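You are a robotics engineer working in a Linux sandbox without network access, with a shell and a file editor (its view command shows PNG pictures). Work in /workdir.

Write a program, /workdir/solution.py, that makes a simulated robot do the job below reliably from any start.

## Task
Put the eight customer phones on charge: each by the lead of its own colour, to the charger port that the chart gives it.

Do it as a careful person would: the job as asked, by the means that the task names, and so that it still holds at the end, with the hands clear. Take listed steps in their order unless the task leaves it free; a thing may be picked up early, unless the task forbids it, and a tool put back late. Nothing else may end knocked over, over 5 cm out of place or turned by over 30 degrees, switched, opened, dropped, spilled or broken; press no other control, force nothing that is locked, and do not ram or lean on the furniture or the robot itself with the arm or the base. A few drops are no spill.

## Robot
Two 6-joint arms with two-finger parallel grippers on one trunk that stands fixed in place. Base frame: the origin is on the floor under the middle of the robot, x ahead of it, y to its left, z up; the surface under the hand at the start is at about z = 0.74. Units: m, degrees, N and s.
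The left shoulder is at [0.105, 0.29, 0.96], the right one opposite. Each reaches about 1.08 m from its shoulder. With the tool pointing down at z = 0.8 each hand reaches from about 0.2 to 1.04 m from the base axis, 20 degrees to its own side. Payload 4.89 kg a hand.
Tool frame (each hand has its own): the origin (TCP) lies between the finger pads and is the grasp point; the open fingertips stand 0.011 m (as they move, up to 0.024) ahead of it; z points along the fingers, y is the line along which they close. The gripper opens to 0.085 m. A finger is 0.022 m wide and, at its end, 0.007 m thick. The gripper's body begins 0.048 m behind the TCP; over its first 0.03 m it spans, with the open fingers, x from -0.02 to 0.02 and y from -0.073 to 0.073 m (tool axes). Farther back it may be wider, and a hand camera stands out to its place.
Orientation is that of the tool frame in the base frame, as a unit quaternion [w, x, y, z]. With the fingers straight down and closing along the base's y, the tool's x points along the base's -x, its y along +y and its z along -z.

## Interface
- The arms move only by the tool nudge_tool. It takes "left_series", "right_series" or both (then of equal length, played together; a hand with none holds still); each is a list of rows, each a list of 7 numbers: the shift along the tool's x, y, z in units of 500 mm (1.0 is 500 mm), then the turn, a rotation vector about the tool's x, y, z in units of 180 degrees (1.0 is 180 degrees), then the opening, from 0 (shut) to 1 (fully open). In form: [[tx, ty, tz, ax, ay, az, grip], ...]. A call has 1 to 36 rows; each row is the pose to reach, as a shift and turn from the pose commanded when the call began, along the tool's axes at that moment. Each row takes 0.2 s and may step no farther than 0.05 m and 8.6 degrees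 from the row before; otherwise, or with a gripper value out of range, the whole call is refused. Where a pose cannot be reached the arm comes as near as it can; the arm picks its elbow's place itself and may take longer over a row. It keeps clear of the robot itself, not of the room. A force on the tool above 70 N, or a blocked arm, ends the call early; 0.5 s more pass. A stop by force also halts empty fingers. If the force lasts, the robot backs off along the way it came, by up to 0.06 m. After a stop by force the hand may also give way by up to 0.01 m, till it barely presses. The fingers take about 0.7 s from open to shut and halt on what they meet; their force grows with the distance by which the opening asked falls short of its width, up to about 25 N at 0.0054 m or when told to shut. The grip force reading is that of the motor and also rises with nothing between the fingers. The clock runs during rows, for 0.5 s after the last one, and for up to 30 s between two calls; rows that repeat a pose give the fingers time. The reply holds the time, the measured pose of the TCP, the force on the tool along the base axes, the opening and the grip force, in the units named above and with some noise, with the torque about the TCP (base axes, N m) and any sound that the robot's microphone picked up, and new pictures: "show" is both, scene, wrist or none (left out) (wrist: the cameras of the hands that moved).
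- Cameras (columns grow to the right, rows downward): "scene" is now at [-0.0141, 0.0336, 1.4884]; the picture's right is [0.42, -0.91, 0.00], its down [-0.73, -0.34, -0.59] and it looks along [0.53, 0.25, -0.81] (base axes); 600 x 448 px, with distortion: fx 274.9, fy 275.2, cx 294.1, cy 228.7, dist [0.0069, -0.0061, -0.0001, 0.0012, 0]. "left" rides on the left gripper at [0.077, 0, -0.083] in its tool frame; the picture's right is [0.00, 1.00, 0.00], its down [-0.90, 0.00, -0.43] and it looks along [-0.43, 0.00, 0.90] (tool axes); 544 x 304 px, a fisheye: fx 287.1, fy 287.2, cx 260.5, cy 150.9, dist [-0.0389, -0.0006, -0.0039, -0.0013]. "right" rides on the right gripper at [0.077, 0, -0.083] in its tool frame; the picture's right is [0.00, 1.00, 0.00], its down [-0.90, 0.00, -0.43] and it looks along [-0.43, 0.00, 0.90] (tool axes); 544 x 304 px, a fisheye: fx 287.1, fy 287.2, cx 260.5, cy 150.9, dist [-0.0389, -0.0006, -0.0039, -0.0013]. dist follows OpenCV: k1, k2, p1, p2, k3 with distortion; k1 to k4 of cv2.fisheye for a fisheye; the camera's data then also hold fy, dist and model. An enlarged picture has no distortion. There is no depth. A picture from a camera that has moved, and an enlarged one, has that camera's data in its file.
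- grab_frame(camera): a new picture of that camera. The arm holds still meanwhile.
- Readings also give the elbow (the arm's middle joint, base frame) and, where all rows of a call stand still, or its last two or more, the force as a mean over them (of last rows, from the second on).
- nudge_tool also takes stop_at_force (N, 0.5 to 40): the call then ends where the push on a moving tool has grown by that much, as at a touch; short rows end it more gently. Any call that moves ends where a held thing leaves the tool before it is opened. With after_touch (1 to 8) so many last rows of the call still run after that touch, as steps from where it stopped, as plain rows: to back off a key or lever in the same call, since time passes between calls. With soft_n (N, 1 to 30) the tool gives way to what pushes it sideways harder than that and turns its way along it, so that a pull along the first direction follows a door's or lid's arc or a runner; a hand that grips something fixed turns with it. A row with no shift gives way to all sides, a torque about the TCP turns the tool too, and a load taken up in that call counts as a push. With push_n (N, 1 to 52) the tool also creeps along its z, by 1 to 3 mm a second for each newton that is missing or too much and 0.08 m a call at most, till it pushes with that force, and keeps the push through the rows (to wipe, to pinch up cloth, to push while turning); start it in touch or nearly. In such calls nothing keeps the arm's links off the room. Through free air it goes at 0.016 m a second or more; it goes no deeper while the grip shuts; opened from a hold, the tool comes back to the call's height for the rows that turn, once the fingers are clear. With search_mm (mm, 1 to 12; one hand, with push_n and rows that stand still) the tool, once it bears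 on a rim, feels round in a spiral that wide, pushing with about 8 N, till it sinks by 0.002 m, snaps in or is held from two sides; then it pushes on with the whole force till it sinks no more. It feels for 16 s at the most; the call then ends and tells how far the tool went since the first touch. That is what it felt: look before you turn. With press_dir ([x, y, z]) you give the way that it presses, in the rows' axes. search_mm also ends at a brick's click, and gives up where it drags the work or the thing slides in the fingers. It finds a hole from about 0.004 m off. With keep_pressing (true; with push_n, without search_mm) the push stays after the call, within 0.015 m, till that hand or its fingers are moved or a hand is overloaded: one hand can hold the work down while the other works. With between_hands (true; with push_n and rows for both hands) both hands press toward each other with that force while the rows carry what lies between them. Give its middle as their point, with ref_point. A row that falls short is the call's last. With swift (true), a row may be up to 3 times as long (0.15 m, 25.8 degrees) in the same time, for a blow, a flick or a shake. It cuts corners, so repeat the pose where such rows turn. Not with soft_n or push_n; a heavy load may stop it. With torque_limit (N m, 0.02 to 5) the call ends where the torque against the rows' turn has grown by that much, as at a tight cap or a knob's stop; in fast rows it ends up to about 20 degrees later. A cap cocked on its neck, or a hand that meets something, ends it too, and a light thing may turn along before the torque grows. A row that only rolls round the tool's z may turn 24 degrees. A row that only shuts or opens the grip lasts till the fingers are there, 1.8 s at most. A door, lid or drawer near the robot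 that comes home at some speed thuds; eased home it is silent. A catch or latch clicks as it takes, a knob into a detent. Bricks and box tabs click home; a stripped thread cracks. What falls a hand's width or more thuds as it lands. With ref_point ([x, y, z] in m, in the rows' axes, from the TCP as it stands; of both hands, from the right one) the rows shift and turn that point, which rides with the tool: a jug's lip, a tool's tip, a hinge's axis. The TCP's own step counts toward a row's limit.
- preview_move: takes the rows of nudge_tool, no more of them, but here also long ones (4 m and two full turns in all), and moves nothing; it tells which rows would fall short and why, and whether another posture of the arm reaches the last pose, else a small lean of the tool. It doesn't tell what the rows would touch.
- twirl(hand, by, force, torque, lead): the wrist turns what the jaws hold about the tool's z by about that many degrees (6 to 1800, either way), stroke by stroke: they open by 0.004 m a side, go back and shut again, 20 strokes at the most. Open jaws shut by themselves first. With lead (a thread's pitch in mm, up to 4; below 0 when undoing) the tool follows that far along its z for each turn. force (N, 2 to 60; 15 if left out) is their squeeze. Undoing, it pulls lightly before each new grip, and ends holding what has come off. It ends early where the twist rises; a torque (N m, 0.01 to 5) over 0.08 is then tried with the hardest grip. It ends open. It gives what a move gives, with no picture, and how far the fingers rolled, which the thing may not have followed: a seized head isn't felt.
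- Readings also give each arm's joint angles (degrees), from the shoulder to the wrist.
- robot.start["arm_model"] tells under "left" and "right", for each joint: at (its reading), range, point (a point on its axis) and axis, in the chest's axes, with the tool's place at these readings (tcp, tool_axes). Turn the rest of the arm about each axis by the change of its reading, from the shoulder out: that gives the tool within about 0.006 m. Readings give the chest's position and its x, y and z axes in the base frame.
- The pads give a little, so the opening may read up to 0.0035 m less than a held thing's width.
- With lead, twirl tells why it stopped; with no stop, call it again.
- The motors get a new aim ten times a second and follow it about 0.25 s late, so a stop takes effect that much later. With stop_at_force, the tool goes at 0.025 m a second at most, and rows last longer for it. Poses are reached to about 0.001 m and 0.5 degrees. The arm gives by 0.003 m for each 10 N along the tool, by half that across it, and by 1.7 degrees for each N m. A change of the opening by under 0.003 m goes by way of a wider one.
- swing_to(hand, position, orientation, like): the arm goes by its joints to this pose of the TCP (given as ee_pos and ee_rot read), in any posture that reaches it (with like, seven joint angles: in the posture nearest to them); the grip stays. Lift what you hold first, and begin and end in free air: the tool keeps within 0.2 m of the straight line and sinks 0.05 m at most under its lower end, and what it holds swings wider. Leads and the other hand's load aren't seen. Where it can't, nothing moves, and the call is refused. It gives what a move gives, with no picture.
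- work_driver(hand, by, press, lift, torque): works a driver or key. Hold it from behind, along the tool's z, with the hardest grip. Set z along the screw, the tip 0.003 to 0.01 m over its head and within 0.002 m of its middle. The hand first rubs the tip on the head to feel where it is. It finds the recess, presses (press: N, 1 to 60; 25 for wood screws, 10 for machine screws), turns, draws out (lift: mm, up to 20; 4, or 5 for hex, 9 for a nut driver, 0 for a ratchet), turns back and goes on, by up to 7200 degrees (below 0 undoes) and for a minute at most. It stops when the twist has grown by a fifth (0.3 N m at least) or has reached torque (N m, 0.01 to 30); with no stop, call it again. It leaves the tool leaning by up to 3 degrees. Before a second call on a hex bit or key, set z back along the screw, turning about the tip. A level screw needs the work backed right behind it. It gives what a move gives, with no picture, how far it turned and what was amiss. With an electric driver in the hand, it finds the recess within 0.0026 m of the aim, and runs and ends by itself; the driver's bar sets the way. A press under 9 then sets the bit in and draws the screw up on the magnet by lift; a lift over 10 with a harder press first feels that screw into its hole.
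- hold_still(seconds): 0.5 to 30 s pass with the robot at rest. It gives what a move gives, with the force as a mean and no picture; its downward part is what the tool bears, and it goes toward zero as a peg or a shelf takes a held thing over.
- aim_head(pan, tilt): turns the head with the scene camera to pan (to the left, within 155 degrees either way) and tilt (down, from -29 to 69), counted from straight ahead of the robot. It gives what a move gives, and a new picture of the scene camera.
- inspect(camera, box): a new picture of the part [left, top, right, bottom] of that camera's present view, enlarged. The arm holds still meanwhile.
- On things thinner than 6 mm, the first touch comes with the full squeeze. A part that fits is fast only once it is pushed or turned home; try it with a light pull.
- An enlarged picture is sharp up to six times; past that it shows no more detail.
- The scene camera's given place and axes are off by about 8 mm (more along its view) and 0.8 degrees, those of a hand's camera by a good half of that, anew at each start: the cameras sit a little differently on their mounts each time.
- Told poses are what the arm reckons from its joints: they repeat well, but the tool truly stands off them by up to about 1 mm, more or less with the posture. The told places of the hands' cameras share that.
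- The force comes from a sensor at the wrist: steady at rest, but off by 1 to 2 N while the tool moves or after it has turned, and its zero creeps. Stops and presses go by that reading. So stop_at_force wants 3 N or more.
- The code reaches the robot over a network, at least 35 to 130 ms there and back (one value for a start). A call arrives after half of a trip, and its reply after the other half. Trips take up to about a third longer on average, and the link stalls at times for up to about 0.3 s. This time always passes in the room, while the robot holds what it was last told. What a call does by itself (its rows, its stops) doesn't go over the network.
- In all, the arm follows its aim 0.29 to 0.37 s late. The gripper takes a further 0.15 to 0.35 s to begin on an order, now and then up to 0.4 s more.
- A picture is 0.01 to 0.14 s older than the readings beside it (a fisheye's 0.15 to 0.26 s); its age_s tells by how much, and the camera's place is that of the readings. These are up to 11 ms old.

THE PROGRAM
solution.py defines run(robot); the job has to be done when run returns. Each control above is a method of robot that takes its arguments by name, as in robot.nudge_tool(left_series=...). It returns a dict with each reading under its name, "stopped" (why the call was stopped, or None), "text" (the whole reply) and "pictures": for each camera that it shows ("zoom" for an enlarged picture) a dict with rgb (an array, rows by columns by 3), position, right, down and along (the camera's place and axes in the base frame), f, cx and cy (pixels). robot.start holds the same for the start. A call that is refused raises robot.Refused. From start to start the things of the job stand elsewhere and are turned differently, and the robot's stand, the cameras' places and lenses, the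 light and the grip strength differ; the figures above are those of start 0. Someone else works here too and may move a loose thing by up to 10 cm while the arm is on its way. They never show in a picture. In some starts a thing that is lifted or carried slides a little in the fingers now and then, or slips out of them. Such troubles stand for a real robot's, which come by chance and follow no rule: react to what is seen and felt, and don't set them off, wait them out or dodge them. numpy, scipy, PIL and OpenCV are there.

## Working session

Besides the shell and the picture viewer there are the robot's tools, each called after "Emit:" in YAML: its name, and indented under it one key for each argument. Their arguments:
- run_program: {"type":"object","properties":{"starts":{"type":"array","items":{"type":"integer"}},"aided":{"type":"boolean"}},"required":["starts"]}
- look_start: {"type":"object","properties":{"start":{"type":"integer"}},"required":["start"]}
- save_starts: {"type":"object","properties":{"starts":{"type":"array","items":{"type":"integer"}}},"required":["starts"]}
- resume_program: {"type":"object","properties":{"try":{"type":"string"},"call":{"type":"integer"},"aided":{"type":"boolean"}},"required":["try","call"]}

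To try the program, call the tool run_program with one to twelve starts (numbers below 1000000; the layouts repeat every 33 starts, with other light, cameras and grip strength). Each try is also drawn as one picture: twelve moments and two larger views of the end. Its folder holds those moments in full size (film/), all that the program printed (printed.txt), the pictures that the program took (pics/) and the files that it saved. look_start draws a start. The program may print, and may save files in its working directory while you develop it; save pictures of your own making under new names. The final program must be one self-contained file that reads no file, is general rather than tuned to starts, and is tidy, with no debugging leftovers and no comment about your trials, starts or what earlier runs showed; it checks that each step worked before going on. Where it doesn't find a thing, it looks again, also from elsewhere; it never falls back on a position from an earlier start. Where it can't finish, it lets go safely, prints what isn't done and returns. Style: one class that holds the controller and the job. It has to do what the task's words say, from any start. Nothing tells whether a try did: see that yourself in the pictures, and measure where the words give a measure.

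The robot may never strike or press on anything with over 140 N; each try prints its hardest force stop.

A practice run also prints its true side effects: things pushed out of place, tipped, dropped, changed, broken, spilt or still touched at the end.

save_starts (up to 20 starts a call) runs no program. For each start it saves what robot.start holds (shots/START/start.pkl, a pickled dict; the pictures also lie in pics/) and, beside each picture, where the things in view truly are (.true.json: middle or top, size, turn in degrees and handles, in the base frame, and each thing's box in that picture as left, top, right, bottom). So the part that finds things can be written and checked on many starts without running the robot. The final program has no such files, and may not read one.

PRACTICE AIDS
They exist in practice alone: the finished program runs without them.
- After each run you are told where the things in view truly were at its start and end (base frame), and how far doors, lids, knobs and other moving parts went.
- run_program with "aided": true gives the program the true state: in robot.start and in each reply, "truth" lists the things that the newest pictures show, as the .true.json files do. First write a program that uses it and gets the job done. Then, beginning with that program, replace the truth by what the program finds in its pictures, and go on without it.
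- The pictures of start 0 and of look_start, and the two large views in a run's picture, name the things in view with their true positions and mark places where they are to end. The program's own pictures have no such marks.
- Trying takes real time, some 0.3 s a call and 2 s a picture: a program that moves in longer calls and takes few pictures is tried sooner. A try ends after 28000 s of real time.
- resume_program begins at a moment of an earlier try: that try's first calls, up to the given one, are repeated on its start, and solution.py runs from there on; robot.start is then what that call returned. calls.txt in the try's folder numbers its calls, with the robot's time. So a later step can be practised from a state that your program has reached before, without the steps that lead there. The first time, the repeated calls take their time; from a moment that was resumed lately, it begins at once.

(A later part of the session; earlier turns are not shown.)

```bash
cd /workdir && cat src/a_geom.py src/d_grip.py
```

```text
"""Puts eight phones on charge, each by its own lead, to the port that the chart names."""
from itertools import product
from types import SimpleNamespace as Record

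import cv2
import numpy as np
from scipy import ndimage
from scipy.optimize import least_squares, linear_sum_assignment
from scipy.spatial import cKDTree
from scipy.spatial.transform import Rotation

HANDS = ("left", "right")
UP = np.array([0.0, 0.0, 1.0])
MM = 0.001

# The charging station in its own frame: the origin is on the desk under the middle of the
# row of ports, x runs toward the rack, y to the left. Boxes are (x0, x1, y0, y1, z0, z1).
DESK_HEIGHT = 0.74
PORTS = np.array([[0.0, 0.105 - 0.030 * i, 0.062] for i in range(8)])
LAMPS = PORTS + [0.017, 0.0, -0.0004]
SLOTS = np.array([[0.110, 0.119 - 0.034 * i, 0.0] for i in range(8)])
CHARGER = (-0.026, 0.026, -0.128, 0.128, 0.0, 0.062)
RACK = (0.063, 0.157, -0.146, 0.146, 0.0, 0.050)
DESK = (-0.36, 0.47, -1.2, 0.378, -0.1, 0.0)
ICONS = np.array([[x, y, z] for y in (0.086, -0.121) for x, z in (
    (0.418, 0.242), (0.395, 0.188), (0.372, 0.136), (0.350, 0.084))])
WALLS = [(-2.0, 2.0, 0.378, 2.0, -1.0, 2.0), (0.42, 2.0, -2.0, 2.0, -1.0, 2.0)]
FURNITURE = [
    CHARGER, RACK,
    (-0.012, 0.012, -0.144, 0.144, 0.0, 0.008),  # the charger's lugs
    (0.316, 0.47, -0.22, 0.22, 0.04, 0.17),      # the chart, which leans back
    (0.370, 0.47, -0.22, 0.22, 0.17, 0.42),
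    (0.305, 0.47, 0.160, 0.180, 0.0, 0.06),      # its feet
    (0.305, 0.47, -0.180, -0.160, 0.0, 0.06),
    (-0.08, 0.47, -0.56, -0.42, 0.0, 0.11),      # someone else's work
    (-0.08, 0.47, -1.2, -0.55, 0.0, 0.36)]
SEARCH_SPOTS = np.array([[x, y, 0.0] for x, y in (
    (0.19, 0.21), (-0.09, 0.21), (-0.19, 0.0), (-0.08, -0.24), (0.19, -0.23), (0.25, 0.0),
    (-0.26, 0.24), (-0.26, -0.27))])

# Plugs in their own frame: the origin is the middle of the body's front face, x runs toward
# the metal tip, y along the wide side.
PLUGS = {
    "usb": Record(length=24 * MM, width=17 * MM, thick=9 * MM, round=3 * MM,
                  tip=(8 * MM, 12 * MM, 4.5 * MM, 0.2 * MM)),
    "flat": Record(length=22 * MM, width=13 * MM, thick=7.8 * MM, round=2.55 * MM,
                   tip=(6 * MM, 8.3 * MM, 2.6 * MM, 1.0 * MM)),
    "barrel": Record(length=22 * MM, width=10 * MM, thick=10 * MM, round=3.6 * MM,
                     tip=(8.5 * MM, 5.5 * MM, 5.5 * MM, 2.75 * MM)),
}
SLEEVE = Record(length=9 * MM, wide=3.43 * MM, narrow=2.42 * MM)
CABLE_RADIUS = 1.8 * MM

# For each colour: its look beside WOOD, its phone's plug, height and half width.
WOOD = (160, 122, 86)
COLOURS = {
    "red": Record(rgb=(205, 58, 52), plug="flat", height=0.1405, half=0.036),
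    "blue": Record(rgb=(58, 100, 195), plug="flat", height=0.1445, half=0.036),
    "yellow": Record(rgb=(215, 180, 48), plug="barrel", height=0.1225, half=0.026),
    "green": Record(rgb=(55, 145, 72), plug="flat", height=0.1405, half=0.036),
    "white": Record(rgb=(225, 222, 220), plug="flat", height=0.1445, half=0.036),
    "orange": Record(rgb=(222, 118, 52), plug="barrel", height=0.1225, half=0.026),
    "purple": Record(rgb=(125, 70, 172), plug="flat", height=0.1405, half=0.036),
    "pink": Record(rgb=(232, 145, 180), plug="flat", height=0.1445, half=0.036),
}

# The right arm; the left one is its mirror image.
ARM_BASE = np.array([0.06, -0.42, 0.96])
UPPER_ARM, FOREARM, WRIST_SIDE, WRIST_AHEAD, TOOL_LENGTH = 0.425, 0.392, 0.134, 0.1, 0.2421
JOINT_LOW = np.radians([-165, -90, 9, -60, 18, -171])
JOINT_HIGH = np.radians([165, 108, 158, 268, 162, 171])
MIRROR = np.diag([1.0, -1.0, 1.0])
FINGERS_DOWN = np.diag([-1.0, 1.0, -1.0])
FULL_OPENING = 0.085
FINGER_TIP, FINGER_HALF, FINGER_THICK = 0.0232, 0.011, 0.0075
HAND_CAMERA = np.array([0.077, 0.0, -0.083])
HAND_CAMERA_AXES = np.array([[0.0, -0.903, -0.4297], [1.0, 0.0, 0.0], [0.0, -0.4297, 0.903]])
TRUNK = [(-0.3, 0.15, -0.5, 0.5, 0.0, 0.81), (-0.3, 0.09, -0.1, 0.1, 0.0, 1.6)]
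PARKED = {"left": (0.38, 0.38, 1.38), "right": (0.42, -0.36, 1.2)}


# ---------------------------------------------------------------- geometry and kinematics

def unit(v):
    return v / np.linalg.norm(v, axis=-1, keepdims=True)


def spin(axis, angle):
    """Rotation matrices about a coordinate axis, by angles in radians."""
    angle = np.asarray(angle, float)
    i, j = (axis + 1) % 3, (axis + 2) % 3
    rot = np.zeros(angle.shape + (3, 3))
    rot[..., axis, axis] = 1
    rot[..., i, i] = rot[..., j, j] = np.cos(angle)
    rot[..., j, i] = np.sin(angle)
    rot[..., i, j] = -np.sin(angle)
    return rot


def turned(yaw=0.0, pitch=0.0, roll=0.0):
    return spin(2, np.radians(yaw)) @ spin(1, np.radians(pitch)) @ spin(0, np.radians(roll))


def pose(place=(0, 0, 0), rot=np.eye(3)):
    place, rot = np.asarray(place, float), np.asarray(rot, float)
    frame = np.zeros(np.broadcast_shapes(place.shape[:-1], rot.shape[:-2]) + (4, 4))
    frame[..., :3, :3], frame[..., :3, 3], frame[..., 3, 3] = rot, place, 1
    return frame


def twist(six):
    """The pose given by a shift and a rotation vector."""
    six = np.asarray(six, float)
    return pose(six[..., :3], Rotation.from_rotvec(six[..., 3:]).as_matrix())


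def shifted(frame, by):
    return pose(by) @ frame


def into(frame, points):
    """Outer points in the frame's own coordinates."""
    return (np.asarray(points) - frame[:3, 3]) @ frame[:3, :3]


def out_of(frame, points):
    return np.asarray(points) @ frame[:3, :3].T + frame[:3, 3]


def carried(frames, points):
    """The same points in each of many frames."""
    return points @ np.swapaxes(frames[..., :3, :3], -1, -2) + frames[..., None, :3, 3]


def apart(a, b):
    """The distance and the angle (degrees) between two poses."""
    turn = Rotation.from_matrix(a[:3, :3].T @ b[:3, :3]).magnitude()
    return np.linalg.norm(a[:3, 3] - b[:3, 3]), np.degrees(turn)


def forward(hand, joints):
    q1, q2, q3, q4, q5, q6 = np.moveaxis(joints, -1, 0)
    nod = q2 + q3 - q4
    wrist = np.stack([
        UPPER_ARM * np.sin(q2) + FOREARM * np.sin(q2 + q3) + WRIST_AHEAD * np.cos(nod),
        np.full_like(q1, WRIST_SIDE),
        UPPER_ARM * np.cos(q2) + FOREARM * np.cos(q2 + q3) - WRIST_AHEAD * np.sin(nod)], -1)
    rot = spin(2, q1) @ spin(1, nod) @ spin(0, np.pi / 2 - q5) @ FINGERS_DOWN @ spin(2, q6)
    place = ARM_BASE + (spin(2, q1) @ wrist[..., None])[..., 0] + TOOL_LENGTH * rot[..., 2]
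    return pose(place @ MIRROR, MIRROR @ rot @ MIRROR) if hand == "left" else pose(place, rot)


def inverse(hand, frames):
    """Joint angles for tool poses, elbow up and wrist unflipped; NaN where out of reach."""
    place, rot = frames[..., :3, 3], frames[..., :3, :3]
    if hand == "left":
        place, rot = place @ MIRROR, MIRROR @ rot @ MIRROR
    x, y, z = np.moveaxis(place - TOOL_LENGTH * rot[..., 2] - ARM_BASE, -1, 0)
    with np.errstate(invalid="ignore"):
        q1 = np.arctan2(y, x) - np.arcsin(WRIST_SIDE / np.hypot(x, y))
        rot = spin(2, -q1) @ rot
        lean, nod = np.arcsin(rot[..., 1, 2]), np.arctan2(-rot[..., 0, 2], -rot[..., 2, 2])
        roll = FINGERS_DOWN @ spin(0, -lean) @ spin(1, -nod) @ rot
        out = np.sqrt(x * x + y * y - WRIST_SIDE ** 2) - WRIST_AHEAD * np.cos(nod)
        up = z + WRIST_AHEAD * np.sin(nod)
        q3 = np.arccos((out ** 2 + up ** 2 - UPPER_ARM ** 2 - FOREARM ** 2)
                       / (2 * UPPER_ARM * FOREARM))
        q2 = (np.arctan2(out, up)
              - np.arctan2(FOREARM * np.sin(q3), UPPER_ARM + FOREARM * np.cos(q3)))
    return np.stack([q1, q2, q3, q2 + q3 - nod, np.pi / 2 - lean,
                     np.arctan2(roll[..., 1, 0], roll[..., 0, 0])], -1)


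def tool_balls(opening):
    """Balls (x, y, z, radius) that cover the gripper and its camera; 12 for the pads first."""
    half = opening / 2
    balls = [(x, side * (half + 0.0035), z, 0.0045)
             for x, side, z in product((-0.007, 0.007), (-1, 1), (0.0185, 0.004, -0.010))]
    for side in (-1, 1):
        balls += [(0, side * (half + 0.017), -0.026, 0.016),
                  (0, side * (0.040 + half / 3), -0.048, 0.019),
                  (0, side * 0.056, -0.068, 0.020), (0, side * 0.020, -0.060, 0.021),
                  (0, side * 0.022, -0.088, 0.028)]
    balls += [(0, 0, z, 0.041) for z in (-0.108, -0.135, -0.165, -0.195, -0.225)]
    balls += [(0, 0, -0.255, 0.050), (0.083, 0, -0.094, 0.020), (0.055, 0, -0.108, 0.012),
              (-0.042, 0, -0.085, 0.021), (-0.042, 0, -0.100, 0.021)]
    return np.array(balls)


def arm_balls(hand, joints):
    """Balls that cover the arm's links: 8 for the wrist first. Gives centres and radii."""
    q1, q2, q3, q4 = np.moveaxis(joints[..., :4], -1, 0)
    base = spin(2, q1)
    side = base[..., 1]
    upper, fore, ahead = ((base @ spin(1, q))[..., 2]
                          for q in (q2, q2 + q3, q2 + q3 - q4 + np.pi / 2))
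    elbow = UPPER_ARM * upper + 0.007 * side
    wrist = elbow + FOREARM * fore
    balls = [(wrist + s * side, 0.044) for s in (-0.018, 0.02, 0.055, 0.09)]
    balls += [(wrist + 0.127 * side + s * ahead, 0.044) for s in (-0.018, 0.02, 0.05, 0.08)]
    balls += [(elbow + s * fore, 0.044) for s in np.linspace(0.06, 0.35, 7)]
    balls += [(elbow + s * side, 0.062) for s in (0.015, 0.08, 0.145)]
    balls += [(0.138 * side + s * upper, 0.062) for s in np.linspace(0, 0.36, 6)]
    balls += [(0.07 * side, 0.065)] + [(0 * side - s * UP, 0.075) for s in (0, 0.07, 0.14)]
    centres = np.stack([centre for centre, _ in balls], -2) + ARM_BASE
    return centres @ MIRROR if hand == "left" else centres, np.array([r for _, r in balls])


def box_distance(points, boxes):
    """The distance from each point to the nearest of the boxes, negative inside."""
    x, y, z = np.moveaxis(np.asarray(points, np.float32), -1, 0).copy()
    nearest = np.ones_like(x)
    for x0, x1, y0, y1, z0, z1 in np.asarray(boxes, np.float32):
        gaps = np.maximum(x0 - x, x - x1), np.maximum(y0 - y, y - y1), np.maximum(z0 - z, z - z1)
        outside = np.sqrt(sum(np.maximum(gap, 0) ** 2 for gap in gaps))
        nearest = np.minimum(nearest, outside + np.minimum(np.maximum.reduce(gaps), 0))
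    return nearest


def ball_distance(centres, radii, others, other_radii):
    """The least gap between two sets of balls."""
    square = ((centres ** 2).sum(-1)[..., None] + (others ** 2).sum(-1)[..., None, :]
              - 2 * centres @ np.swapaxes(others, -1, -2))
    return (np.sqrt(abs(square)) - radii[:, None] - other_radii).min((-1, -2))


def box_at(point, half_x, half_y, below, above):
    x, y, z = point
    return x - half_x, x + half_x, y - half_y, y + half_y, z - below, z + above


def box_corners(box):
    return np.array(list(product(box[0:2], box[2:4], box[4:6])))


def grid(*axes):
    return np.stack(np.meshgrid(*axes, indexing="ij"), -1).reshape(-1, len(axes))


# ---------------------------------------------------------------- grips

def finger_reach(opening):
    """How far the fingertips stand ahead of the TCP; they swing on links."""
    return FINGER_TIP - 0.057 + np.sqrt(0.057 ** 2 - (opening / 2 - 0.007) ** 2)


def finger_corners(opening):
    reach = opening / 2 + FINGER_THICK
    return grid([-FINGER_HALF, FINGER_HALF], [-reach, reach], [FINGER_TIP])


def grips_of(shape, plug):
    """Ways to pinch a lying plug's body from its sides, with the fingers behind its front face."""
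    grips = []
    for quarter in range(4):
        face = plug @ pose(rot=turned(roll=90 * quarter))
        bank = np.degrees(np.arctan2(face[2, 1], face[2, 2]))
        if abs(bank) > 50:
            continue
        width, depth = (shape.thick, shape.width) if quarter % 2 else (shape.width, shape.thick)
        level = face @ pose(rot=turned(roll=np.clip(bank, -8, 8) - bank))
        for slope, side in product((30, 35, 42, 50, 58, 65, 72, 80, 90, 102, 115), (1, -1)):
            rot = turned(pitch=90 + slope) @ turned(180 if side > 0 else 0)
            sin, cos = np.sin(np.radians(slope)), np.cos(np.radians(slope))
            end = [-2.2 * MM - FINGER_HALF * sin, 0, FINGER_HALF * abs(cos) - depth / 2 + 0.6 * MM]
            own = pose(end - FINGER_TIP * rot[:, 2], rot)
            short = max(0.6 * MM - out_of(level @ own, finger_corners(width + 0.008))[:, 2].min(), 0)
            own = shifted(own, short * UP)
            grips.append(Record(tool=level @ own, held=np.linalg.inv(face @ own) @ plug,
                                width=width, slope=slope, side=side, short=short, bank=bank))
    return grips


def hovering(tool):
    """The pose from which a grip is looked over and approached."""
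    return shifted(tool, 0.018 * UP) @ pose([0, 0, -0.032])


def crowding(views, grip, gap):
    """The share of the desk under and between the fingers that other things cover."""
    half = grip.width / 2
    across = np.arange(half + 1.6 * MM, half + gap + FINGER_THICK + MM, MM)
    spots = out_of(grip.tool, grid(np.linspace(-FINGER_HALF, FINGER_HALF, 12), [*across, *-across],
                                   FINGER_TIP - np.array([0, 2, 4, 6]) * MM))
    spots = spots[spots[:, 2] < spots[:, 2].min() + 4 * MM] * [1, 1, 0] + 2 * MM * UP
    bare = [sample(((view.labels == 0) & ~view.hidden).astype(np.float32), project(view, spots))
            for view in views]
    return np.mean(np.max(bare, 0) < 0.5)
```

```bash
cd /workdir && sed -n 1,420p src/e_main.py
```

```text
class PhoneCharger:
    """The robot's controller and the job. Poses are in the station's frame unless named told."""

    def __init__(self, robot):
        self.robot, self.reading = robot, robot.start
        self.lenses = dict(robot.start["pictures"])
        self.random = np.random.default_rng(0)
        self.table = colour_table()
        self.aim = {hand: self.told(hand) for hand in HANDS}
        self.opening = dict.fromkeys(HANDS, FULL_OPENING)
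        self.mount = {camera: np.eye(4) for camera in (*HANDS, "scene")}
        self.station = dict(self.mount)
        self.hand, self.calibrated, self.held = "left", set(), None
        self.ends, self.surveys = [], []

    # ------------------------------------------------------------ moving

    def told(self, hand):
        w, x, y, z = self.reading[hand + "_ee_rot"]
        return pose(self.reading[hand + "_ee_pos"], Rotation.from_quat([x, y, z, w]).as_matrix())

    def tool(self, hand=None):
        hand = hand or self.hand
        return np.linalg.inv(self.station[hand]) @ self.told(hand)

    def joints(self, hand, frames):
        return inverse(hand, self.station[hand] @ frames)

    def width(self):
        return self.reading[self.hand + "_gripper_width"]

    def force(self):
        return np.array(self.reading[self.hand + "_wrist_force"])

    def play(self, frames, opening=None, **options):
        """Takes the working hand through these poses, one a row. Tells why it stopped, if it did."""
        hand = self.hand
        if opening is not None:
            self.opening[hand] = opening
        frames = self.station[hand] @ np.array(frames)
        for part in np.array_split(frames, -(-len(frames) // 36)):
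            steps = np.linalg.inv(self.aim[hand]) @ part
            rows = np.c_[steps[:, :3, 3] / 0.5,
                         Rotation.from_matrix(steps[:, :3, :3]).as_rotvec() / np.pi,
                         np.full(len(part), self.opening[hand] / FULL_OPENING)]
            self.reading = self.robot.nudge_tool(**{hand + "_series": rows.tolist()}, **options)
            told = self.told(hand)
            distance, angle = apart(part[-1], told)
            followed = distance < 0.8 * MM and angle < 0.6 or "stop_at_force" in options
            self.aim[hand] = part[-1] if followed and not self.reading["stopped"] else told
            if self.reading["stopped"]:
                return self.reading["stopped"]
        return None

    def glide(self, *goals, step=0.03, opening=None, **options):
        """A short move along straight lines."""
        frames = [np.linalg.inv(self.station[self.hand]) @ self.aim[self.hand]]
        for goal in goals:
            distance, angle = apart(frames[-1], goal)
            count = int(np.ceil(max(distance / step, angle / 6, 1)))
            share, start = np.arange(1, count + 1)[:, None] / count, frames[-1]
            turn = Rotation.from_matrix(start[:3, :3].T @ goal[:3, :3]).as_rotvec()
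            frames += list(start @ twist(share * np.append(into(start, goal[:3, 3]), turn)))
        return self.play(frames[1:], opening, **options)

    def set_fingers(self, opening):
        self.play([np.linalg.inv(self.station[self.hand]) @ self.aim[self.hand]], opening)

    def phones(self):
        kinds = [COLOURS[end.colour] for end in self.ends if end.name == "phone"]
        return [box_at(slot, kind.half, 0.006, 0, kind.height)
                for slot, kind in zip(SLOTS, kinds or [COLOURS["blue"]] * 8)]

    def seated_plugs(self):
        return [box_at(end.socket, *abs(end.seats[0, :2, 1:3]) @ [end.shape.width, end.shape.thick] / 2,
                       0, end.shape.length + SLEEVE.length) for end in self.ends if end.seated]

    def loops(self):
        """Boxes in which the cables of finished leads are likely to arch."""
        return [(-0.02, 0.14, min(end.socket[1], end.other.socket[1]) - 0.005,
                 max(end.socket[1], end.other.socket[1]) + 0.05, 0.0, 0.24)
                for end in self.ends if end.seated and end.name == "phone"]

    def room(self, hand, frames, opening):
        """For tool poses: the room to spare (negative: it collides), and how deep in the loops."""
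        joints = self.joints(hand, frames)
        within = ((joints > JOINT_LOW) & (joints < JOINT_HIGH)).all(-1)
        room, tangle = np.full(within.shape, -1.0), np.zeros(within.shape)
        if not within.any():
            return room, tangle
        station, balls, other = self.station[hand], tool_balls(opening), HANDS[hand == "left"]
        tool = carried(frames[within], balls[:, :3])
        arm, arm_radii = arm_balls(hand, joints[within])
        arm = into(station, arm)
        moving = np.concatenate([tool[:, 12:], arm[:, :18]], 1)
        radii = np.append(balls[12:, 3] + 2 * MM, arm_radii[:18] + 0.01)
        rest = self.told(other) if hand == self.hand else pose(PARKED[other], FINGERS_DOWN)
        others, other_radii = arm_balls(other, inverse(other, rest))
        others = into(station, np.vstack([others, out_of(rest, balls[12:, :3])]))
        boxes = [DESK, *WALLS, *FURNITURE, *self.phones(), *self.seated_plugs()]
        room[within] = np.min([
            (box_distance(tool[:, :12], boxes[1:]) - balls[:12, 3]).min(1),
            tool[:, :12, 2].min(1), (box_distance(moving, boxes) - radii).min(1),
            (box_distance(out_of(station, moving), TRUNK) - radii).min(1),
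            ball_distance(moving, radii + 0.02, others, np.append(other_radii, balls[12:, 3])),
            ball_distance(moving[:, :-10], radii[:-10], arm[:, 18:], arm_radii[18:]),
            ball_distance(tool, balls[:, 3] + 0.01, arm[:, 8:15], arm_radii[8:15])], 0)
        tangle[within] = np.maximum(balls[:, 3] - box_distance(tool, self.loops()), 0).max(1)
        return room, tangle

    def effort(self, hand, frames, start=None):
        """How far the joints are from the start, in radians."""
        start = self.tool(hand) if start is None else start
        return np.nan_to_num(np.linalg.norm(
            self.joints(hand, frames) - self.joints(hand, start), axis=-1), nan=99)

    def leg(self, start, goal):
        """Poses along a straight line, turning as they would if the joints ran evenly."""
        ends = self.joints(self.hand, np.array([start, goal]))
        count = int(max(apart(start, goal)[0] / 0.011, np.linalg.norm(ends[1] - ends[0]) / 0.03)) + 2
        turns = self.station[self.hand][:3, :3].T @ forward(
            self.hand, np.linspace(*ends, count))[:, :3, :3]
        return pose(np.linspace(start[:3, 3], goal[:3, 3], count), turns)[1:]

    def route(self, start, stops, goal, opening):
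        """The cost and poses of a free way by these places; the tool leans there as it must."""
        hand, places = self.hand, [start[:3, 3]]
        for stop in (*stops, goal[:3, 3]):
            pieces = int(np.linalg.norm(stop - places[-1]) / 0.15) + 1 if stops else 1
            places += list(np.linspace(places[-1], stop, pieces + 1)[1:])
        direct = self.leg(start, goal)[:, :3, :3]
        bearing, lean = grid(range(0, 360, 45), (20, 40, 65)).T
        leans = np.vstack([[np.eye(3)], turned(bearing, lean) @ turned(-bearing)])
        turns = (leans[:, None] @ direct[np.linspace(0, len(direct) - 1, 6).astype(int)])
        layers = [start[None], *(pose(p, turns.reshape(-1, 3, 3)) for p in places[1:-1]), goal[None]]
        joints = [np.nan_to_num(self.joints(hand, layer)) for layer in layers]
        tolls = []
        for k in range(1, len(layers)):
            room, tangle = self.room(hand, layers[k], opening)
            tolls.append(np.where(room < 0, np.inf, 150 * np.maximum(0.03 - room, 0) + 100 * tangle)
                         + ((joints[k - 1][:, None] - joints[k]) ** 2).sum(-1)
                         / (np.linalg.norm(places[k] - places[k - 1]) + 0.1))
        least = min(self.room(hand, start[None], opening)[0][0], 0) - MM
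        for _ in range(8):
            total, before = np.zeros(1), []
            for toll in tolls:
                before.append((total[:, None] + toll).argmin(0))
                total = (total[:, None] + toll).min(0)
            if np.isinf(total[0]):
                break
            picks = [0]
            for links in reversed(before):
                picks.insert(0, links[picks[0]])
            legs = [self.leg(layers[k][picks[k]], layers[k + 1][picks[k + 1]])
                    for k in range(len(tolls))]
            rooms = [self.room(hand, leg, opening) for leg in legs]
            blocked = [k for k, (room, _) in enumerate(rooms) if room.min() < (-MM if k else least)]
            if not blocked:
                room, tangle = np.hstack(rooms)
                return len(room) + 300 * (np.maximum(0.012 - room, 0) + tangle).sum(), legs
            for k in blocked:
                near = [np.linalg.norm(joints[j] - joints[j][picks[j]], axis=1) < 0.45
                        for j in (k, k + 1)]
                tolls[k][np.ix_(*near)] = np.inf
        return np.inf, None

    def travel(self, goal, ways=None, opening=None, step=0.047):
        """Moves the working hand by the best of the given ways, or else over what is in its way."""
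        start = self.tool()
        if ways is None:
            ways = [[]] + [[np.append(frame[:2, 3], height) for frame in (start, goal)
                            if frame[2, 3] < height] for height in (0.12, 0.3, 0.42)]
            ways.append([(start[:3, 3] + goal[:3, 3]) / 2])
        wide = max(self.width(), opening or 0)
        cost, legs = np.inf, None
        for stops in ways:
            if cost > 1.5 * len(self.leg(start, goal)) + 15:
                cost, legs = min((cost, legs), self.route(start, stops, goal, wide), key=lambda r: r[0])
        if legs is None:
            raise RuntimeError("no free way for the arm")
        rows, last = [start], start
        for leg in legs:
            for frame in leg:
                distance, angle = apart(rows[-1], frame)
                if distance > step or angle > 7.8:
                    rows.append(last)
                last = frame
            rows.append(last)
        stopped = self.play([*rows[1:], goal], opening)
        if stopped or apart(self.tool(), goal)[0] > 0.012:
            raise RuntimeError(f"the arm did not arrive ({stopped or 'it fell short'})")

    def park(self):
        rest = np.linalg.inv(self.station[self.hand]) @ pose(PARKED[self.hand], FINGERS_DOWN)
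        if apart(self.tool(), rest)[0] > 0.02:
            self.travel(rest)

    def use(self, hand):
        """Makes this the working hand, with the other one parked."""
        if hand != self.hand:
            self.park()
            self.hand = hand
        if hand not in self.calibrated:
            self.calibrate()

    # ------------------------------------------------------------ looking

    def look(self, point, radius, camera=None):
        """An enlarged picture of the surroundings of a point."""
        camera = camera or self.hand
        lens, station = self.lenses[camera], self.station[camera]
        eye = view_of(lens).told
        if camera in HANDS:
            eye = self.told(camera) @ pose(HAND_CAMERA, HAND_CAMERA_AXES)
        ray = into(eye @ self.mount[camera], out_of(station, point))
        size = np.array(lens["rgb"].shape[1::-1])
        half = int(np.clip(lens["f"] * np.arctan(radius / np.linalg.norm(ray)), 45, size[1] / 2))
        corner = np.clip(lens_pixel(lens, ray), half, size - half).astype(int) - half
        reply = self.robot.inspect(camera=camera, box=np.append(corner, corner + 2 * half).tolist())
        view = view_of(reply["pictures"]["zoom"])
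        view.frame = np.linalg.inv(station) @ view.told @ self.mount[camera]
        return view

    def look_at_desk(self, point, radius):
        """A picture in which the leads' colours are labelled."""
        view = self.look(point, radius)
        solids = [box_corners(box) for box in FURNITURE + self.phones() + self.seated_plugs()]
        solids += [out_of(self.tool(), grid([-0.012, 0.012], [side * self.width() / 2, side * (
            self.width() / 2 + 0.009)], [-0.04, finger_reach(self.width())])) for side in (-1, 1)]
        view.hidden = hidden_pixels(view, solids)
        view.labels = label_colours(view, self.table, tint(WOOD)) * ~view.hidden
        return view

    def viewpoint(self, hand, point, sights, distance, field, then=None):
        """The cost and tool pose of the handiest view of a point along one of these lines."""
        count = 4000
        yaw, bearing = self.random.uniform(-180, 180, (2, count))
        rots = (turned(bearing, 65 * self.random.random(count)) @ turned(yaw) @ FINGERS_DOWN)
        for k, near in enumerate((self.tool(hand), self.tool(hand) if then is None else then)):
            rots[k::6] = near[:3, :3] @ Rotation.from_rotvec(
                self.random.normal(0, 0.12, rots[k::6, 0].shape)).as_matrix()
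        sights = sights[self.random.integers(len(sights), size=count)]
        rays = (sights[:, None] @ rots)[:, 0]
        seen = (abs(rays[:, 0] + 0.3) < field[0]) & (abs(rays[:, 1]) < field[1]) & (rays[:, 2] > 0)
        frames = pose(point - distance * sights - rots @ HAND_CAMERA, rots)[seen]
        room, tangle = self.room(hand, frames, FULL_OPENING)
        cost = self.effort(hand, frames) + 40 * tangle + np.where(room < 0.008, np.inf, 0)
        if then is not None:
            cost += 1.2 * self.effort(hand, frames, then)
        return cost.min(), frames[cost.argmin()]

    def sights(self, least, most, bearing=(-180, 180)):
        """Random lines of sight that slant from the vertical by so many degrees."""
        return turned(self.random.uniform(*bearing, 200), -self.random.uniform(least, most, 200)) @ -UP

    def survey(self, spot, radius=0.17):
        """Pictures a part of the desk from above and remembers it."""
        options = []
        for hand, slant in product(HANDS, (8, 20, 35)):
            cost, frame = self.viewpoint(hand, spot, self.sights(0, slant), 0.4, (0.05, 0.2))
            options.append((cost + slant / 8 + 8 * (hand != self.hand), hand, frame))
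        cost, hand, frame = min(options, key=lambda option: option[0])
        if np.isinf(cost):
            return None
        self.use(hand)
        self.travel(frame, opening=FULL_OPENING)
        view = self.look_at_desk(spot, radius)
        view.spot = spot
        self.surveys = [view] + [old for old in self.surveys if np.linalg.norm(old.spot - spot) > 0.04]
        return view

    def clutter(self, points, label):
        """For points on the desk: 1 where another lead was last seen, 0 where it was bare."""
        clutter, unseen = np.full(points.shape[:-1], 0.15), np.ones(points.shape[:-1], bool)
        loose = [end.label for end in self.ends if not end.seated and end.label != label]
        for view in self.surveys:
            pixels = project(view, points * [1, 1, 0])
            shown = unseen & (sample((~view.hidden).astype(np.float32), pixels) > 0.5)
            taken = cv2.morphologyEx(np.isin(view.labels, loose).astype(np.float32),
                                     cv2.MORPH_OPEN, np.ones((2, 2)))
            clutter[shown] = sample(cv2.dilate(taken, np.ones((19, 19))), pixels)[shown]
            unseen &= ~shown
        barred = (box_distance(points, FURNITURE) < 0.005) | (
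            box_distance(points * [1, 1, 0], [DESK]) > 0)
        return np.where(barred, 1.0, clutter)

    def find_station(self):
        """Places the station roughly with the head's camera, turning the head if need be."""
        for head in (None, (20, 48), (0, 45), (35, 50)):
            if head:
                self.aim_head(*head)
            station, likeness = find_station(view_of(self.lenses["scene"]))
            if likeness > 0.72:
                self.station = dict.fromkeys(self.station, station)
                return
        raise RuntimeError("the charging station is not in sight")

    def aim_head(self, pan, tilt):
        self.reading = self.robot.aim_head(pan=float(pan), tilt=float(tilt))
        self.lenses["scene"] = self.reading["pictures"]["scene"]

    def calibrate(self):
        """Fixes the station and the camera's mount for the working hand, by the charger's lamps."""
        hand, sightings = self.hand, []
        side = 1 if hand == "left" else -1
        wide = [(0, 0.36, 0.17, (0, 15), (-180, 180)), (0, 0.42, 0.2, (10, 30), (-60, 60))]
        close = [(0.06, 0.16, 0.05, (48, 58), (-15, 15)), (0.05, 0.19, 0.06, (35, 45), (50, 75)),
                 (0.06, 0.21, 0.06, (0, 15), (-180, 180)), (0.02, 0.19, 0.06, (30, 45), (-70, -30))]
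        for k, (along, distance, radius, slant, bearing) in enumerate(2 * wide + 2 * close):
            if (k < 4) == bool(sightings):
                continue
            point = LAMPS.mean(0) + [0, side * along, 0]
            cost, frame = self.viewpoint(hand, point, self.sights(*slant, bearing), distance,
                                         (0.06, 0.2))
            if np.isinf(cost):
                continue
            self.travel(frame, opening=FULL_OPENING)
            view, station = self.look(point, radius), self.station[hand]
            view.frame = station @ view.frame
            pixels = find_lamps(view, station[2, 3] + LAMPS[0, 2])
            if not sightings:
                station = match_lamp_row(view, pixels, station)
            if station is None or len(match_lamps(view, pixels, station)[0]) < 2:
                continue
            sightings.append((view, *match_lamps(view, pixels, station)))
            self.station[hand], self.mount[hand], miss = adjust(sightings, station)
            if len(sightings) > 4 and miss < 0.3:
                self.calibrated.add(hand)
                for camera in set(self.station) - self.calibrated:
                    self.station[camera] = self.station[hand]
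                return
        raise RuntimeError("the charger's lamps were not made out")

    def read_colours(self, points, radius):
        """The colours of the chart's icons or of the phones, seen from the head."""
        for turn in (0, 12, -12):
            ray = out_of(self.station["scene"], points.mean(0)) - self.lenses["scene"]["position"]
            if turn or unit(ray) @ self.lenses["scene"]["along"] < 0.9:
                self.aim_head(np.degrees(np.arctan2(ray[1], ray[0])) + turn,
                              np.degrees(np.arcsin(-unit(ray)[2])))
            names, mismatch = name_colours(self.look(points.mean(0), radius, "scene"), points, 0.025)
            if mismatch < 0.45:
                return names
        raise RuntimeError("the colours of the chart or the phones were not made out")

    def read_job(self):
        """Lists both ends of each lead with their sockets, from the left phone to the right."""
        chart = self.read_colours(ICONS, 0.2)
        for slot, colour in zip(SLOTS, self.read_colours(SLOTS + [-0.028, 0, 0.12], 0.17)):
            kind, label = COLOURS[colour], list(COLOURS).index(colour) + 1
            pair = [Record(colour=colour, label=label, name=name, socket=socket, seated=False,
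                           shape=Record(**vars(PLUGS[plug]), pale=colour == "white"), near=None,
                           seats=pose(socket, turned(np.array(yaws), 90)))
                    for name, plug, socket, yaws in (
                        ("charger", "usb", PORTS[chart.index(colour)], (0, 180)),
                        ("phone", kind.plug, slot + kind.height * UP,
                         (90, 270) if kind.plug == "flat" else range(0, 360, 15)))]
            pair[0].other, pair[1].other = pair[1], pair[0]
            self.ends += pair

    def sightings_of(self, end, views):
        """Likely poses of this plug and, if that is loose too, of the lead's other one."""
        found = []
        for view in views:
            spotted = {e.name: [] if e.seated else spot_plugs(view, e.label, e.shape, self.random)
                       for e in (end, end.other)}
            for which in (end, end.other):
                for likeness, plug in spotted[which.name]:
                    slim = which.name == "charger" and any(
                        rival > likeness - 0.08 and apart(plug, other)[0] < 0.012
                        for rival, other in spotted["phone"])
                    if likeness > 0.72:
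                        found.append((likeness - 0.3 * slim - 0.15 * (which is not end), which, plug))
        return [sighting[1:] for sighting in sorted(found, key=lambda sighting: -sighting[0])]

    def search(self, end):
        """Yields places where the plug may lie: from earlier pictures, then from new ones."""
        if end.near is None:
            yield from self.sightings_of(end, self.surveys)[:2]
        near = end.socket * [1, 2, 0] if end.near is None else end.near * [1, 1, 0]
        spots = sorted(SEARCH_SPOTS, key=lambda spot: np.linalg.norm(spot - near) + 0.3 * any(
            end.near is None and np.allclose(view.spot, spot) for view in self.surveys))
        for spot in spots if end.near is None else [near, *spots]:
            if end.other.seated and np.linalg.norm((spot - end.other.socket)[:2]) > 0.3:
                continue
            view = self.survey(spot)
            yield from self.sightings_of(end, [view] if view else [])[:2]

    # ------------------------------------------------------------ handling plugs

    def approach(self, end, held):
        """For each way round: the tool's pose in front of the socket and with the plug home."""
        home = end.seats @ np.linalg.inv(held)[..., None, :, :]
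        over = 0.1445 - end.socket[2] if end.name == "phone" else 0.0
        return shifted(home, unit(home[..., :3, 2] * [-1, -1, 0]) * 0.03
                       + (over + end.shape.tip[0] + 0.01) * UP), home

    def seat_costs(self, hand, end, held, width):
        """What it costs to plug in with such a hold, for each way round."""
        before, home = self.approach(end, held)
        room, tangle = self.room(hand, np.array([before, home, home @ pose([0, 0, -0.04])]),
                                 width + 0.008)
        lean = unit(home[..., :3, 2] * [1, 1, 0])
        awkward = 1 - lean[..., 0 if end.name == "charger" else 1]
        return np.where(room.min(0) < 0, np.inf, 4 * awkward + 30 * tangle.mean(0))

    def choose_grip(self, end, plug, views=(), hands=HANDS):
        """The best grip on a lying plug, with which it can be plugged in if there is one."""
        grips, best = grips_of(end.shape, plug), None
        for grip in grips:
            grip.crowd, grip.gap = min((crowding(views, grip, gap) - gap if views else 0, -gap)
                                       for gap in (7 * MM, 4 * MM, 2.2 * MM))
            grip.opening = grip.width - 2 * grip.gap
        tools, width = np.array([grip.tool for grip in grips]), max(grip.width for grip in grips)
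        for hand in hands:
            room, tangle = self.room(hand, np.array([tools, hovering(tools)]), width + 0.014)
            plugging = self.seat_costs(hand, end, np.array([grip.held for grip in grips]), width).min(1)
            if end.name == "phone" and not end.other.seated:
                plugging[:] = np.inf
            costs = (np.minimum(plugging, 7) + 0.5 * self.effort(hand, tools) + 30 * tangle.max(0)
```

```bash
cd /workdir && sed -n 420,660p src/e_main.py; cat src/z_dev.py
```

```text
            costs = (np.minimum(plugging, 7) + 0.5 * self.effort(hand, tools) + 30 * tangle.max(0)
                     + 2.5 * (hand != self.hand) + np.where(room.min(0) < 0, np.inf, 0))
            for grip, cost, direct in zip(grips, costs, plugging < 7):
                cost += 40 * max(grip.crowd, 0) + grip.short / MM + abs(grip.bank) / 20
                cost += self.slope_cost(end, grip) if direct else abs(grip.slope - 85) / 25
                if cost < (best.cost if best else np.inf):
                    best = Record(**vars(grip), cost=cost, hand=hand, direct=direct, plug=plug, end=end)
        return best

    def slope_cost(self, end, grip):
        return abs(grip.slope - 40) / 25

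    def line_up(self, end, plug):
        """Measures a plug from close by and ends hovering at it. Gives the grip, or None."""
        views, grip = [], self.choose_grip(end, plug)
        for _ in range(4):
            if grip is None:
                return None
            if grip.hand != self.hand:
                views = []
            self.use(grip.hand)
            hover, middle = hovering(grip.tool), out_of(plug, [-end.shape.length / 2, 0, 0])
            main = unit(middle - out_of(hover, HAND_CAMERA))
            if all(unit(middle - view.frame[:3, 3]) @ main > 0.9 for view in views):
                sights = self.sights(5, 42)
                sights = sights[np.argsort(-abs(sights @ unit(np.cross(main, plug[:3, 0]))))]
                cost, frame = min((self.viewpoint(self.hand, middle, sights[:count], distance,
                                                  (0.17, 0.55), hover) for count, distance
                                   in ((60, 0.2), (100, 0.28))), key=lambda option: np.isinf(option[0]))
                if np.isinf(cost):
                    return None
                self.travel(frame, opening=grip.width + 0.024)
                views.append(self.look_at_desk(middle, 0.04))
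            self.travel(hover, opening=grip.width + 0.014)
            views.append(self.look_at_desk(middle, 0.034))
            plug, share = measure_plug(views[-3:], end.label, end.shape, plug, self.random)
            if share < 0.55:
                return None
            grip = self.choose_grip(end, plug, views[-3:])
            if grip and grip.hand == self.hand:
                distance, angle = apart(hovering(grip.tool), hover)
                if distance < 0.02 and angle < 20:
                    return grip
        return None

    def holding(self):
        return abs(self.width() - self.held.width) < 2.2 * MM

    def pick(self, wanted):
        """Finds the wanted plug, or else the lead's other one, and takes it."""
        for end, plug in self.search(wanted):
            grip = self.line_up(end, plug)
            if grip and grip.crowd < 0.12:
                break
        else:
            raise RuntimeError("it was not found where it can be gripped")
        end.near = end.other.near = grip.plug[:3, 3]
        self.glide(shifted(grip.tool, 0.016 * UP), opening=grip.opening)
        before = self.force()
        self.glide(grip.tool, grip.tool, step=0.007)
        if self.force()[2] - before[2] > 6:
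            raise RuntimeError("a finger came down on something")
        self.held = grip
        self.set_fingers(0.0)
        if not self.holding():
            raise RuntimeError("the fingers did not close on it")

    def carry(self, end, stops, goal):
        """Brings the held plug by these places to the goal, lifting a loose lead clear first."""
        here = self.tool()[:3, 3]
        ways = [[here + 0.04 * UP, *stops]]
        if not end.other.seated:
            ways = []
            for height, wide in product((0.38, 0.33, 0.27), (0.24, 0.19)):
                way = [here[:2]]
                if here[0] > -0.04:
                    side = np.copysign(wide, here[1])
                    way += [(min(here[0], 0.2), side), (-0.1, side)]
                ways.append([here + 0.04 * UP, *(np.append(p, height) for p in way), *stops])
        self.travel(goal, ways, step=0.035)
        if not self.holding():
            raise RuntimeError("it slipped out of the fingers")

    def lay_out(self, end):
        """Puts the held plug down flat in front of the charger, ready for a better grip."""
        grip, hand, tied = self.held, self.hand, end.other.seated
        x, y, yaw, roll = grid(np.arange(-0.24, -0.08, 0.03), np.arange(-0.24, 0.2, 0.03),
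                               range(0, 360, 20), (0, 180)).T
        plugs = pose(np.c_[x, y, 0 * x + end.shape.thick / 2], turned(yaw, 0, roll))
        on_edge = abs(grip.held[1, 1]) < 0.7
        square = end.shape.width == end.shape.thick
        banks = (0,) if not on_edge else (90,) if square else (30, -30)
        tools = np.vstack([plugs @ pose(rot=turned(roll=bank)) @ np.linalg.inv(grip.held)
                           for bank in banks])
        plugs = np.vstack([plugs] * len(banks))
        lowest = carried(tools, finger_corners(grip.width + 0.01))[..., 2].min(1)
        tools = shifted(tools, np.maximum(1.2 * MM - lowest, 0)[:, None] * UP)
        trail = -0.06 if tied else -0.3
        cover = self.clutter(carried(plugs, grid(np.linspace(trail, 0.02, 16), (-0.02, 0, 0.02), [0])),
                             end.label).mean(1)
        cost = 20 * cover + self.effort(hand, tools)
        cost[self.room(hand, np.array([tools, hovering(tools)]), grip.width + 0.014)[0].min(0) < 0] = np.inf
        if tied:
            slack = np.linalg.norm(carried(plugs, np.array([[-0.07, 0, 0]]))[:, 0, :2]
                                   - end.other.socket[:2], axis=1)
            cost += np.where(slack > 0.17, np.inf, 20 * abs(slack - 0.13))
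        options = []
        for k in np.argsort(cost)[:np.isfinite(cost).sum()]:
            after = self.choose_grip(end, plugs[k]) if self.random.random() < 0.3 else None
            if after and after.direct:
                options.append((cost[k] + after.cost, k))
            if len(options) > 12:
                break
        if not options:
            raise RuntimeError("there is no room to lay it out")
        plug, tool = plugs[min(options)[1]], tools[min(options)[1]]
        place = tool[:3, 3] + 0.03 * UP
        self.carry(end, [place] if tied else [place + 0.3 * UP - 0.27 * plug[:3, 0], place],
                   shifted(tool, 0.01 * UP))
        end.near, end.other.near = plug[:3, 3], out_of(plug, [-0.25, 0, 0])
        self.glide(tool, step=0.005)
        self.release(0.014, hovering(tool))

    def release(self, gap, away):
        self.set_fingers(self.held.width + gap)
        self.held = None
        self.glide(away, step=0.02)

    def landing(self, end):
        """A bare place near the port where the lead's loose end can come down."""
        bearing = np.arange(130, 251, 10)
        ways = turned(bearing)[:, :, 0]
        spots = carried(pose(end.socket * [1, 1, 0], turned(bearing)),
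                        grid(np.linspace(0.09, 0.22, 8), np.linspace(-0.04, 0.04, 5), [0]))
        cost = 8 * self.clutter(spots, end.label).mean(1) + abs(bearing - 200) / 60
        return end.socket * [1, 1, 0] + 0.24 * ways[cost.argmin()]

    def check_hold(self, end):
        """Measures again how the plug sits in the fingers."""
        tool, shape, grip = self.tool(), end.shape, self.held
        view = self.look(out_of(tool @ grip.held, [-shape.length / 2, 0, 0]), 0.026)
        pinched = abs(grip.held[1, :3]) > 0.7
        spread = np.append(np.where(pinched, 0.2, [1.5, 0.5, 0.5]) * MM,
                           np.where(pinched, 0.05, [0.04, 0.015, 0.015]))
        fits = [fit_plug([view], shape, tool @ grip.held @ pose([slide * MM, 0, 0]), spread)
                for slide in (0, -2.5, 2.5, -5, 5)]
        plug, share = max(fits, key=lambda fit: fit[1] - 0.01 * apart(fit[0], tool @ grip.held)[0] / MM)
        if share > 0.55:
            grip.held = np.linalg.inv(tool) @ plug

    def push_home(self, end, seat):
        """Pushes the held plug into its socket and tells whether it went home."""
        self.check_hold(end)
        home, tip = seat @ np.linalg.inv(self.held.held), end.shape.tip[0]

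        def height():
            return (self.tool() @ self.held.held)[2, 3] - seat[2, 3]

        def is_home():
            return "snap" in self.reading["text"] and height() < 3 * MM

        above = shifted(home, (tip + 3 * MM) * UP)
        self.glide(shifted(home, height() * UP), above, above, step=0.015)
        self.glide(shifted(home, -0.012 * UP), step=0.002, stop_at_force=14)
        if is_home():
            return True
        self.glide(shifted(home, (tip + MM) * UP), step=0.004)
        self.play([shifted(home, (tip + MM) * UP)] * 3, push_n=18, search_mm=4,
                  press_dir=(-home[2, :3]).tolist())
        return is_home()

    def insert(self, end):
        """Carries the held plug to its socket, plugs it in and lets go."""
        grip = self.held
        before, home = self.approach(end, grip.held)
        way = (self.seat_costs(self.hand, end, grip.held, grip.width)
               + 0.3 * self.effort(self.hand, home)).argmin()
        front = before[way][:3, 3]
        if end.other.seated:
            here = self.tool()[:3, 3]
            stops = [np.array([min(here[0], -0.06), min(here[1], front[1] - 0.04), 0.14]),
                     np.array([0.0, min(front[1], end.other.socket[1]) - 0.07, 0.2])]
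        else:
            landing = self.landing(end)
            end.other.near = (3 * landing + end.socket) / 4
            stops = [landing + 0.3 * UP, (2 * landing + front) / 3 + 0.13 * UP]
        self.carry(end, stops, before[way])
        for _ in range(3):
            if self.push_home(end, end.seats[way]):
                end.seated = True
                self.release(0.008, self.tool() @ pose([0, 0, -0.04]))
                return
            self.glide(shifted(self.tool(), (front[2] - self.tool()[2, 3]) * UP), before[way], step=0.01)
            if not self.holding():
                break
        raise RuntimeError("it did not go into its socket")

    def plug_in(self, end):
        for _ in range(6):
            try:
                self.pick(end)
                if self.held.direct:
                    self.insert(end)
                    return True
                self.lay_out(self.held.end)
            except (RuntimeError, self.robot.Refused) as trouble:
                print(f"The {end.colour} {end.name} plug: {trouble}.")
                self.recover(end)
        return False

    def recover(self, end):
        if self.held and self.holding() and self.tool()[2, 3] > 0.05:
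            self.lay_out(self.held.end)
        elif self.held:
            self.release(0.014, shifted(self.tool(), 0.03 * UP))
        else:
            self.glide(shifted(self.tool(), 0.03 * UP))

    def prepare(self):
        self.find_station()
        for self.hand in HANDS[::-1]:
            self.park()
        self.read_job()
        self.use("left")
        self.survey(SEARCH_SPOTS[2])

    def run(self):
        self.prepare()
        for end in self.ends:
            if end.name == "charger" or end.other.seated:
                self.plug_in(end)
        self.park()


def run(robot):
    PhoneCharger(robot).run()


import pickle, time, functools, traceback, zlib
np.set_printoptions(suppress=True, linewidth=200)
SAVE = True; LIMIT = 1e9
def E(F): return '(%.1f %.1f %.1f | %.0f %.0f %.0f)' % (*F[:3, 3] * 1000, *(Rotation.from_matrix(F[:3, :3] @ turned(0, 0.001)).as_euler('ZYX', degrees=True)))
def D(A, B): G = np.linalg.inv(A) @ B; return '(%.1f %.1f %.1f | %.1f %.1f %.1f)' % (*G[:3, 3] * 1000, *np.degrees(Rotation.from_matrix(G[:3, :3]).as_rotvec()))
class Counted:
    def __init__(s, r): s.r, s.n = r, 0
    def __getattr__(s, k):
        a = getattr(s.r, k)
        if k in ('start', 'Refused'): return a
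        def f(**kw): s.n += 1; return a(**kw)
        return f
class Dev(PhoneCharger):
    def __init__(s, robot):
        global JOB; JOB = s; s.t0 = time.time(); s.npic = 0; s.notes = []
        super().__init__(Counted(robot))
    def log(s, *a): print('[%d %.0f %.0f]' % (s.robot.n, s.reading['clock'], time.time() - s.t0), *a, flush=True, file=open('log.txt', 'a') if SAVE else None)
    def play(s, frames, opening=None, **o):
        if s.reading['clock'] > LIMIT: raise TimeoutError
        r = super().play(frames, opening, **o)
        extra = [l for l in s.reading['text'].split('\n') if l and not l.startswith(('left_', 'right_', 'clock', 'chest', 'head p', 'left joints', 'right joints'))]
        s.log('  mv', s.hand[0], len(frames), E(s.tool() @ pose(rot=FINGERS_DOWN)), 'err', ((s.tool() - frames[-1])[:3, 3] * 1000).round(1), 'F', s.force(), 'w %.1f' % (s.width() * 1000), r or '', *extra)
        return r
    def look(s, *a, **k):
        v = super().look(*a, **k); s.npic += 1; v.n = s.npic; v.tool = s.tool(); v.width = s.width(); s.keep(v); return v
    def look_at_desk(s, *a, **k):
        v = super().look_at_desk(*a, **k); s.keep(v); return v
    def keep(s, v):
        if SAVE: open('v%03d.pkz' % v.n, 'wb').write(zlib.compress(pickle.dumps(dict(vars(v), rgb=v.rgb.astype(np.uint8))), 1))
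    def survey(s, *a, **k):
        v = super().survey(*a, **k); s.log('survey', a[0].round(2), v and v.n); return v
    def calibrate(s):
        super().calibrate(); s.log('calibrated', s.hand, D(np.eye(4), s.station[s.hand]), D(np.eye(4), s.mount[s.hand]))
    def line_up(s, end, plug):
        s.log('line up', end.colour, end.name, E(plug)); g = super().line_up(end, plug)
        s.log('GRIP', g and '%s direct %d slope %d side %d width %.0f open %.0f crowd %.2f short %.1f bank %.0f cost %.1f' % (g.hand, g.direct, g.slope, g.side, g.width * 1000, g.opening * 1000, g.crowd, g.short * 1000, g.bank, g.cost)); return g
    def plug_in(s, end):
        s.log('=====', end.colour, end.name)
        if SAVE: open('state%03d.pkz' % s.robot.n, 'wb').write(zlib.compress(pickle.dumps(dict({k: v for k, v in vars(s).items() if k not in ('robot', 'table', 't0')}, lenses={k: dict(l, rgb=0 * l['rgb']) for k, l in s.lenses.items()}, surveys=[Record(**dict(vars(v), rgb=np.zeros(v.rgb.shape, np.uint8))) for v in s.surveys]))))
        r = super().plug_in(end); s.log('DONE' if r else 'FAILED', end.colour, end.name); return r
    def lay_out(s, end): s.log('lay out'); s.notes.append('lay:' + end.colour[:2] + end.name[0]); return super().lay_out(end)
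    def push_home(s, end, seat):
        r = super().push_home(end, seat); s.log('PUSH', r, D(seat, s.tool() @ s.held.held))
        if not r: s.notes.append('MISS:' + end.colour[:2] + end.name[0])
        return r
    def check_hold(s, end):
        old = s.held.held; FITS.clear(); r = super().check_hold(end); s.log('hold v%d' % s.npic, D(old, s.held.held), np.round(FITS, 2)); mark([s.npic], end.shape, s.tool() @ s.held.held); return r
    def recover(s, end): s.log('TROUBLE', traceback.format_exc().split('\n')[-2]); s.notes.append('TROUBLE:' + end.colour[:2] + end.name[0]); return super().recover(end)
FITS = []; MARKS = []
def mark(ns, shape, F):
    MARKS.append((ns, vars(shape), F))
    if SAVE: pickle.dump(MARKS, open('marks.pkl', 'wb'))
def spy(name, show):
    f = globals()[name]
    def g(*a, **k): r = f(*a, **k); show(r, *a); return r
    globals()[name] = g
spy('fit_plug', lambda r, *a: FITS.append(r[1]))
spy('measure_plug', lambda r, vs, l, sh, *a: (JOB.log('measured', [v.n for v in vs], E(r[0]), '%.2f' % r[1]), mark([v.n for v in vs], sh, r[0])))
spy('spot_plugs', lambda r, v, l, sh, *a: r and JOB.log(' spotted v%d w%.0f' % (v.n, sh.width * 1000), *['%.2f%s' % (q, E(F)) for q, F in r]))
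spy('adjust', lambda r, si, *a: JOB.log(' adjust', [len(x[1]) for x in si], '%.2f' % r[2], D(np.eye(4), r[0]), D(np.eye(4), r[1])))
spy('name_colours', lambda r, *a: JOB.log('colours', *r[0], '%.2f' % r[1]))
def run(robot):
    job = Dev(robot)
    try: main(job)
    except Exception: job.log(traceback.format_exc()); job.notes.append('CRASH')
    m = ('END seated', sum(e.seated for e in job.ends), 'pics', job.npic, 'real %.0f' % (time.time() - job.t0), *job.notes); job.log(*m); SAVE and print(*m)
def main(job): job.run()
```

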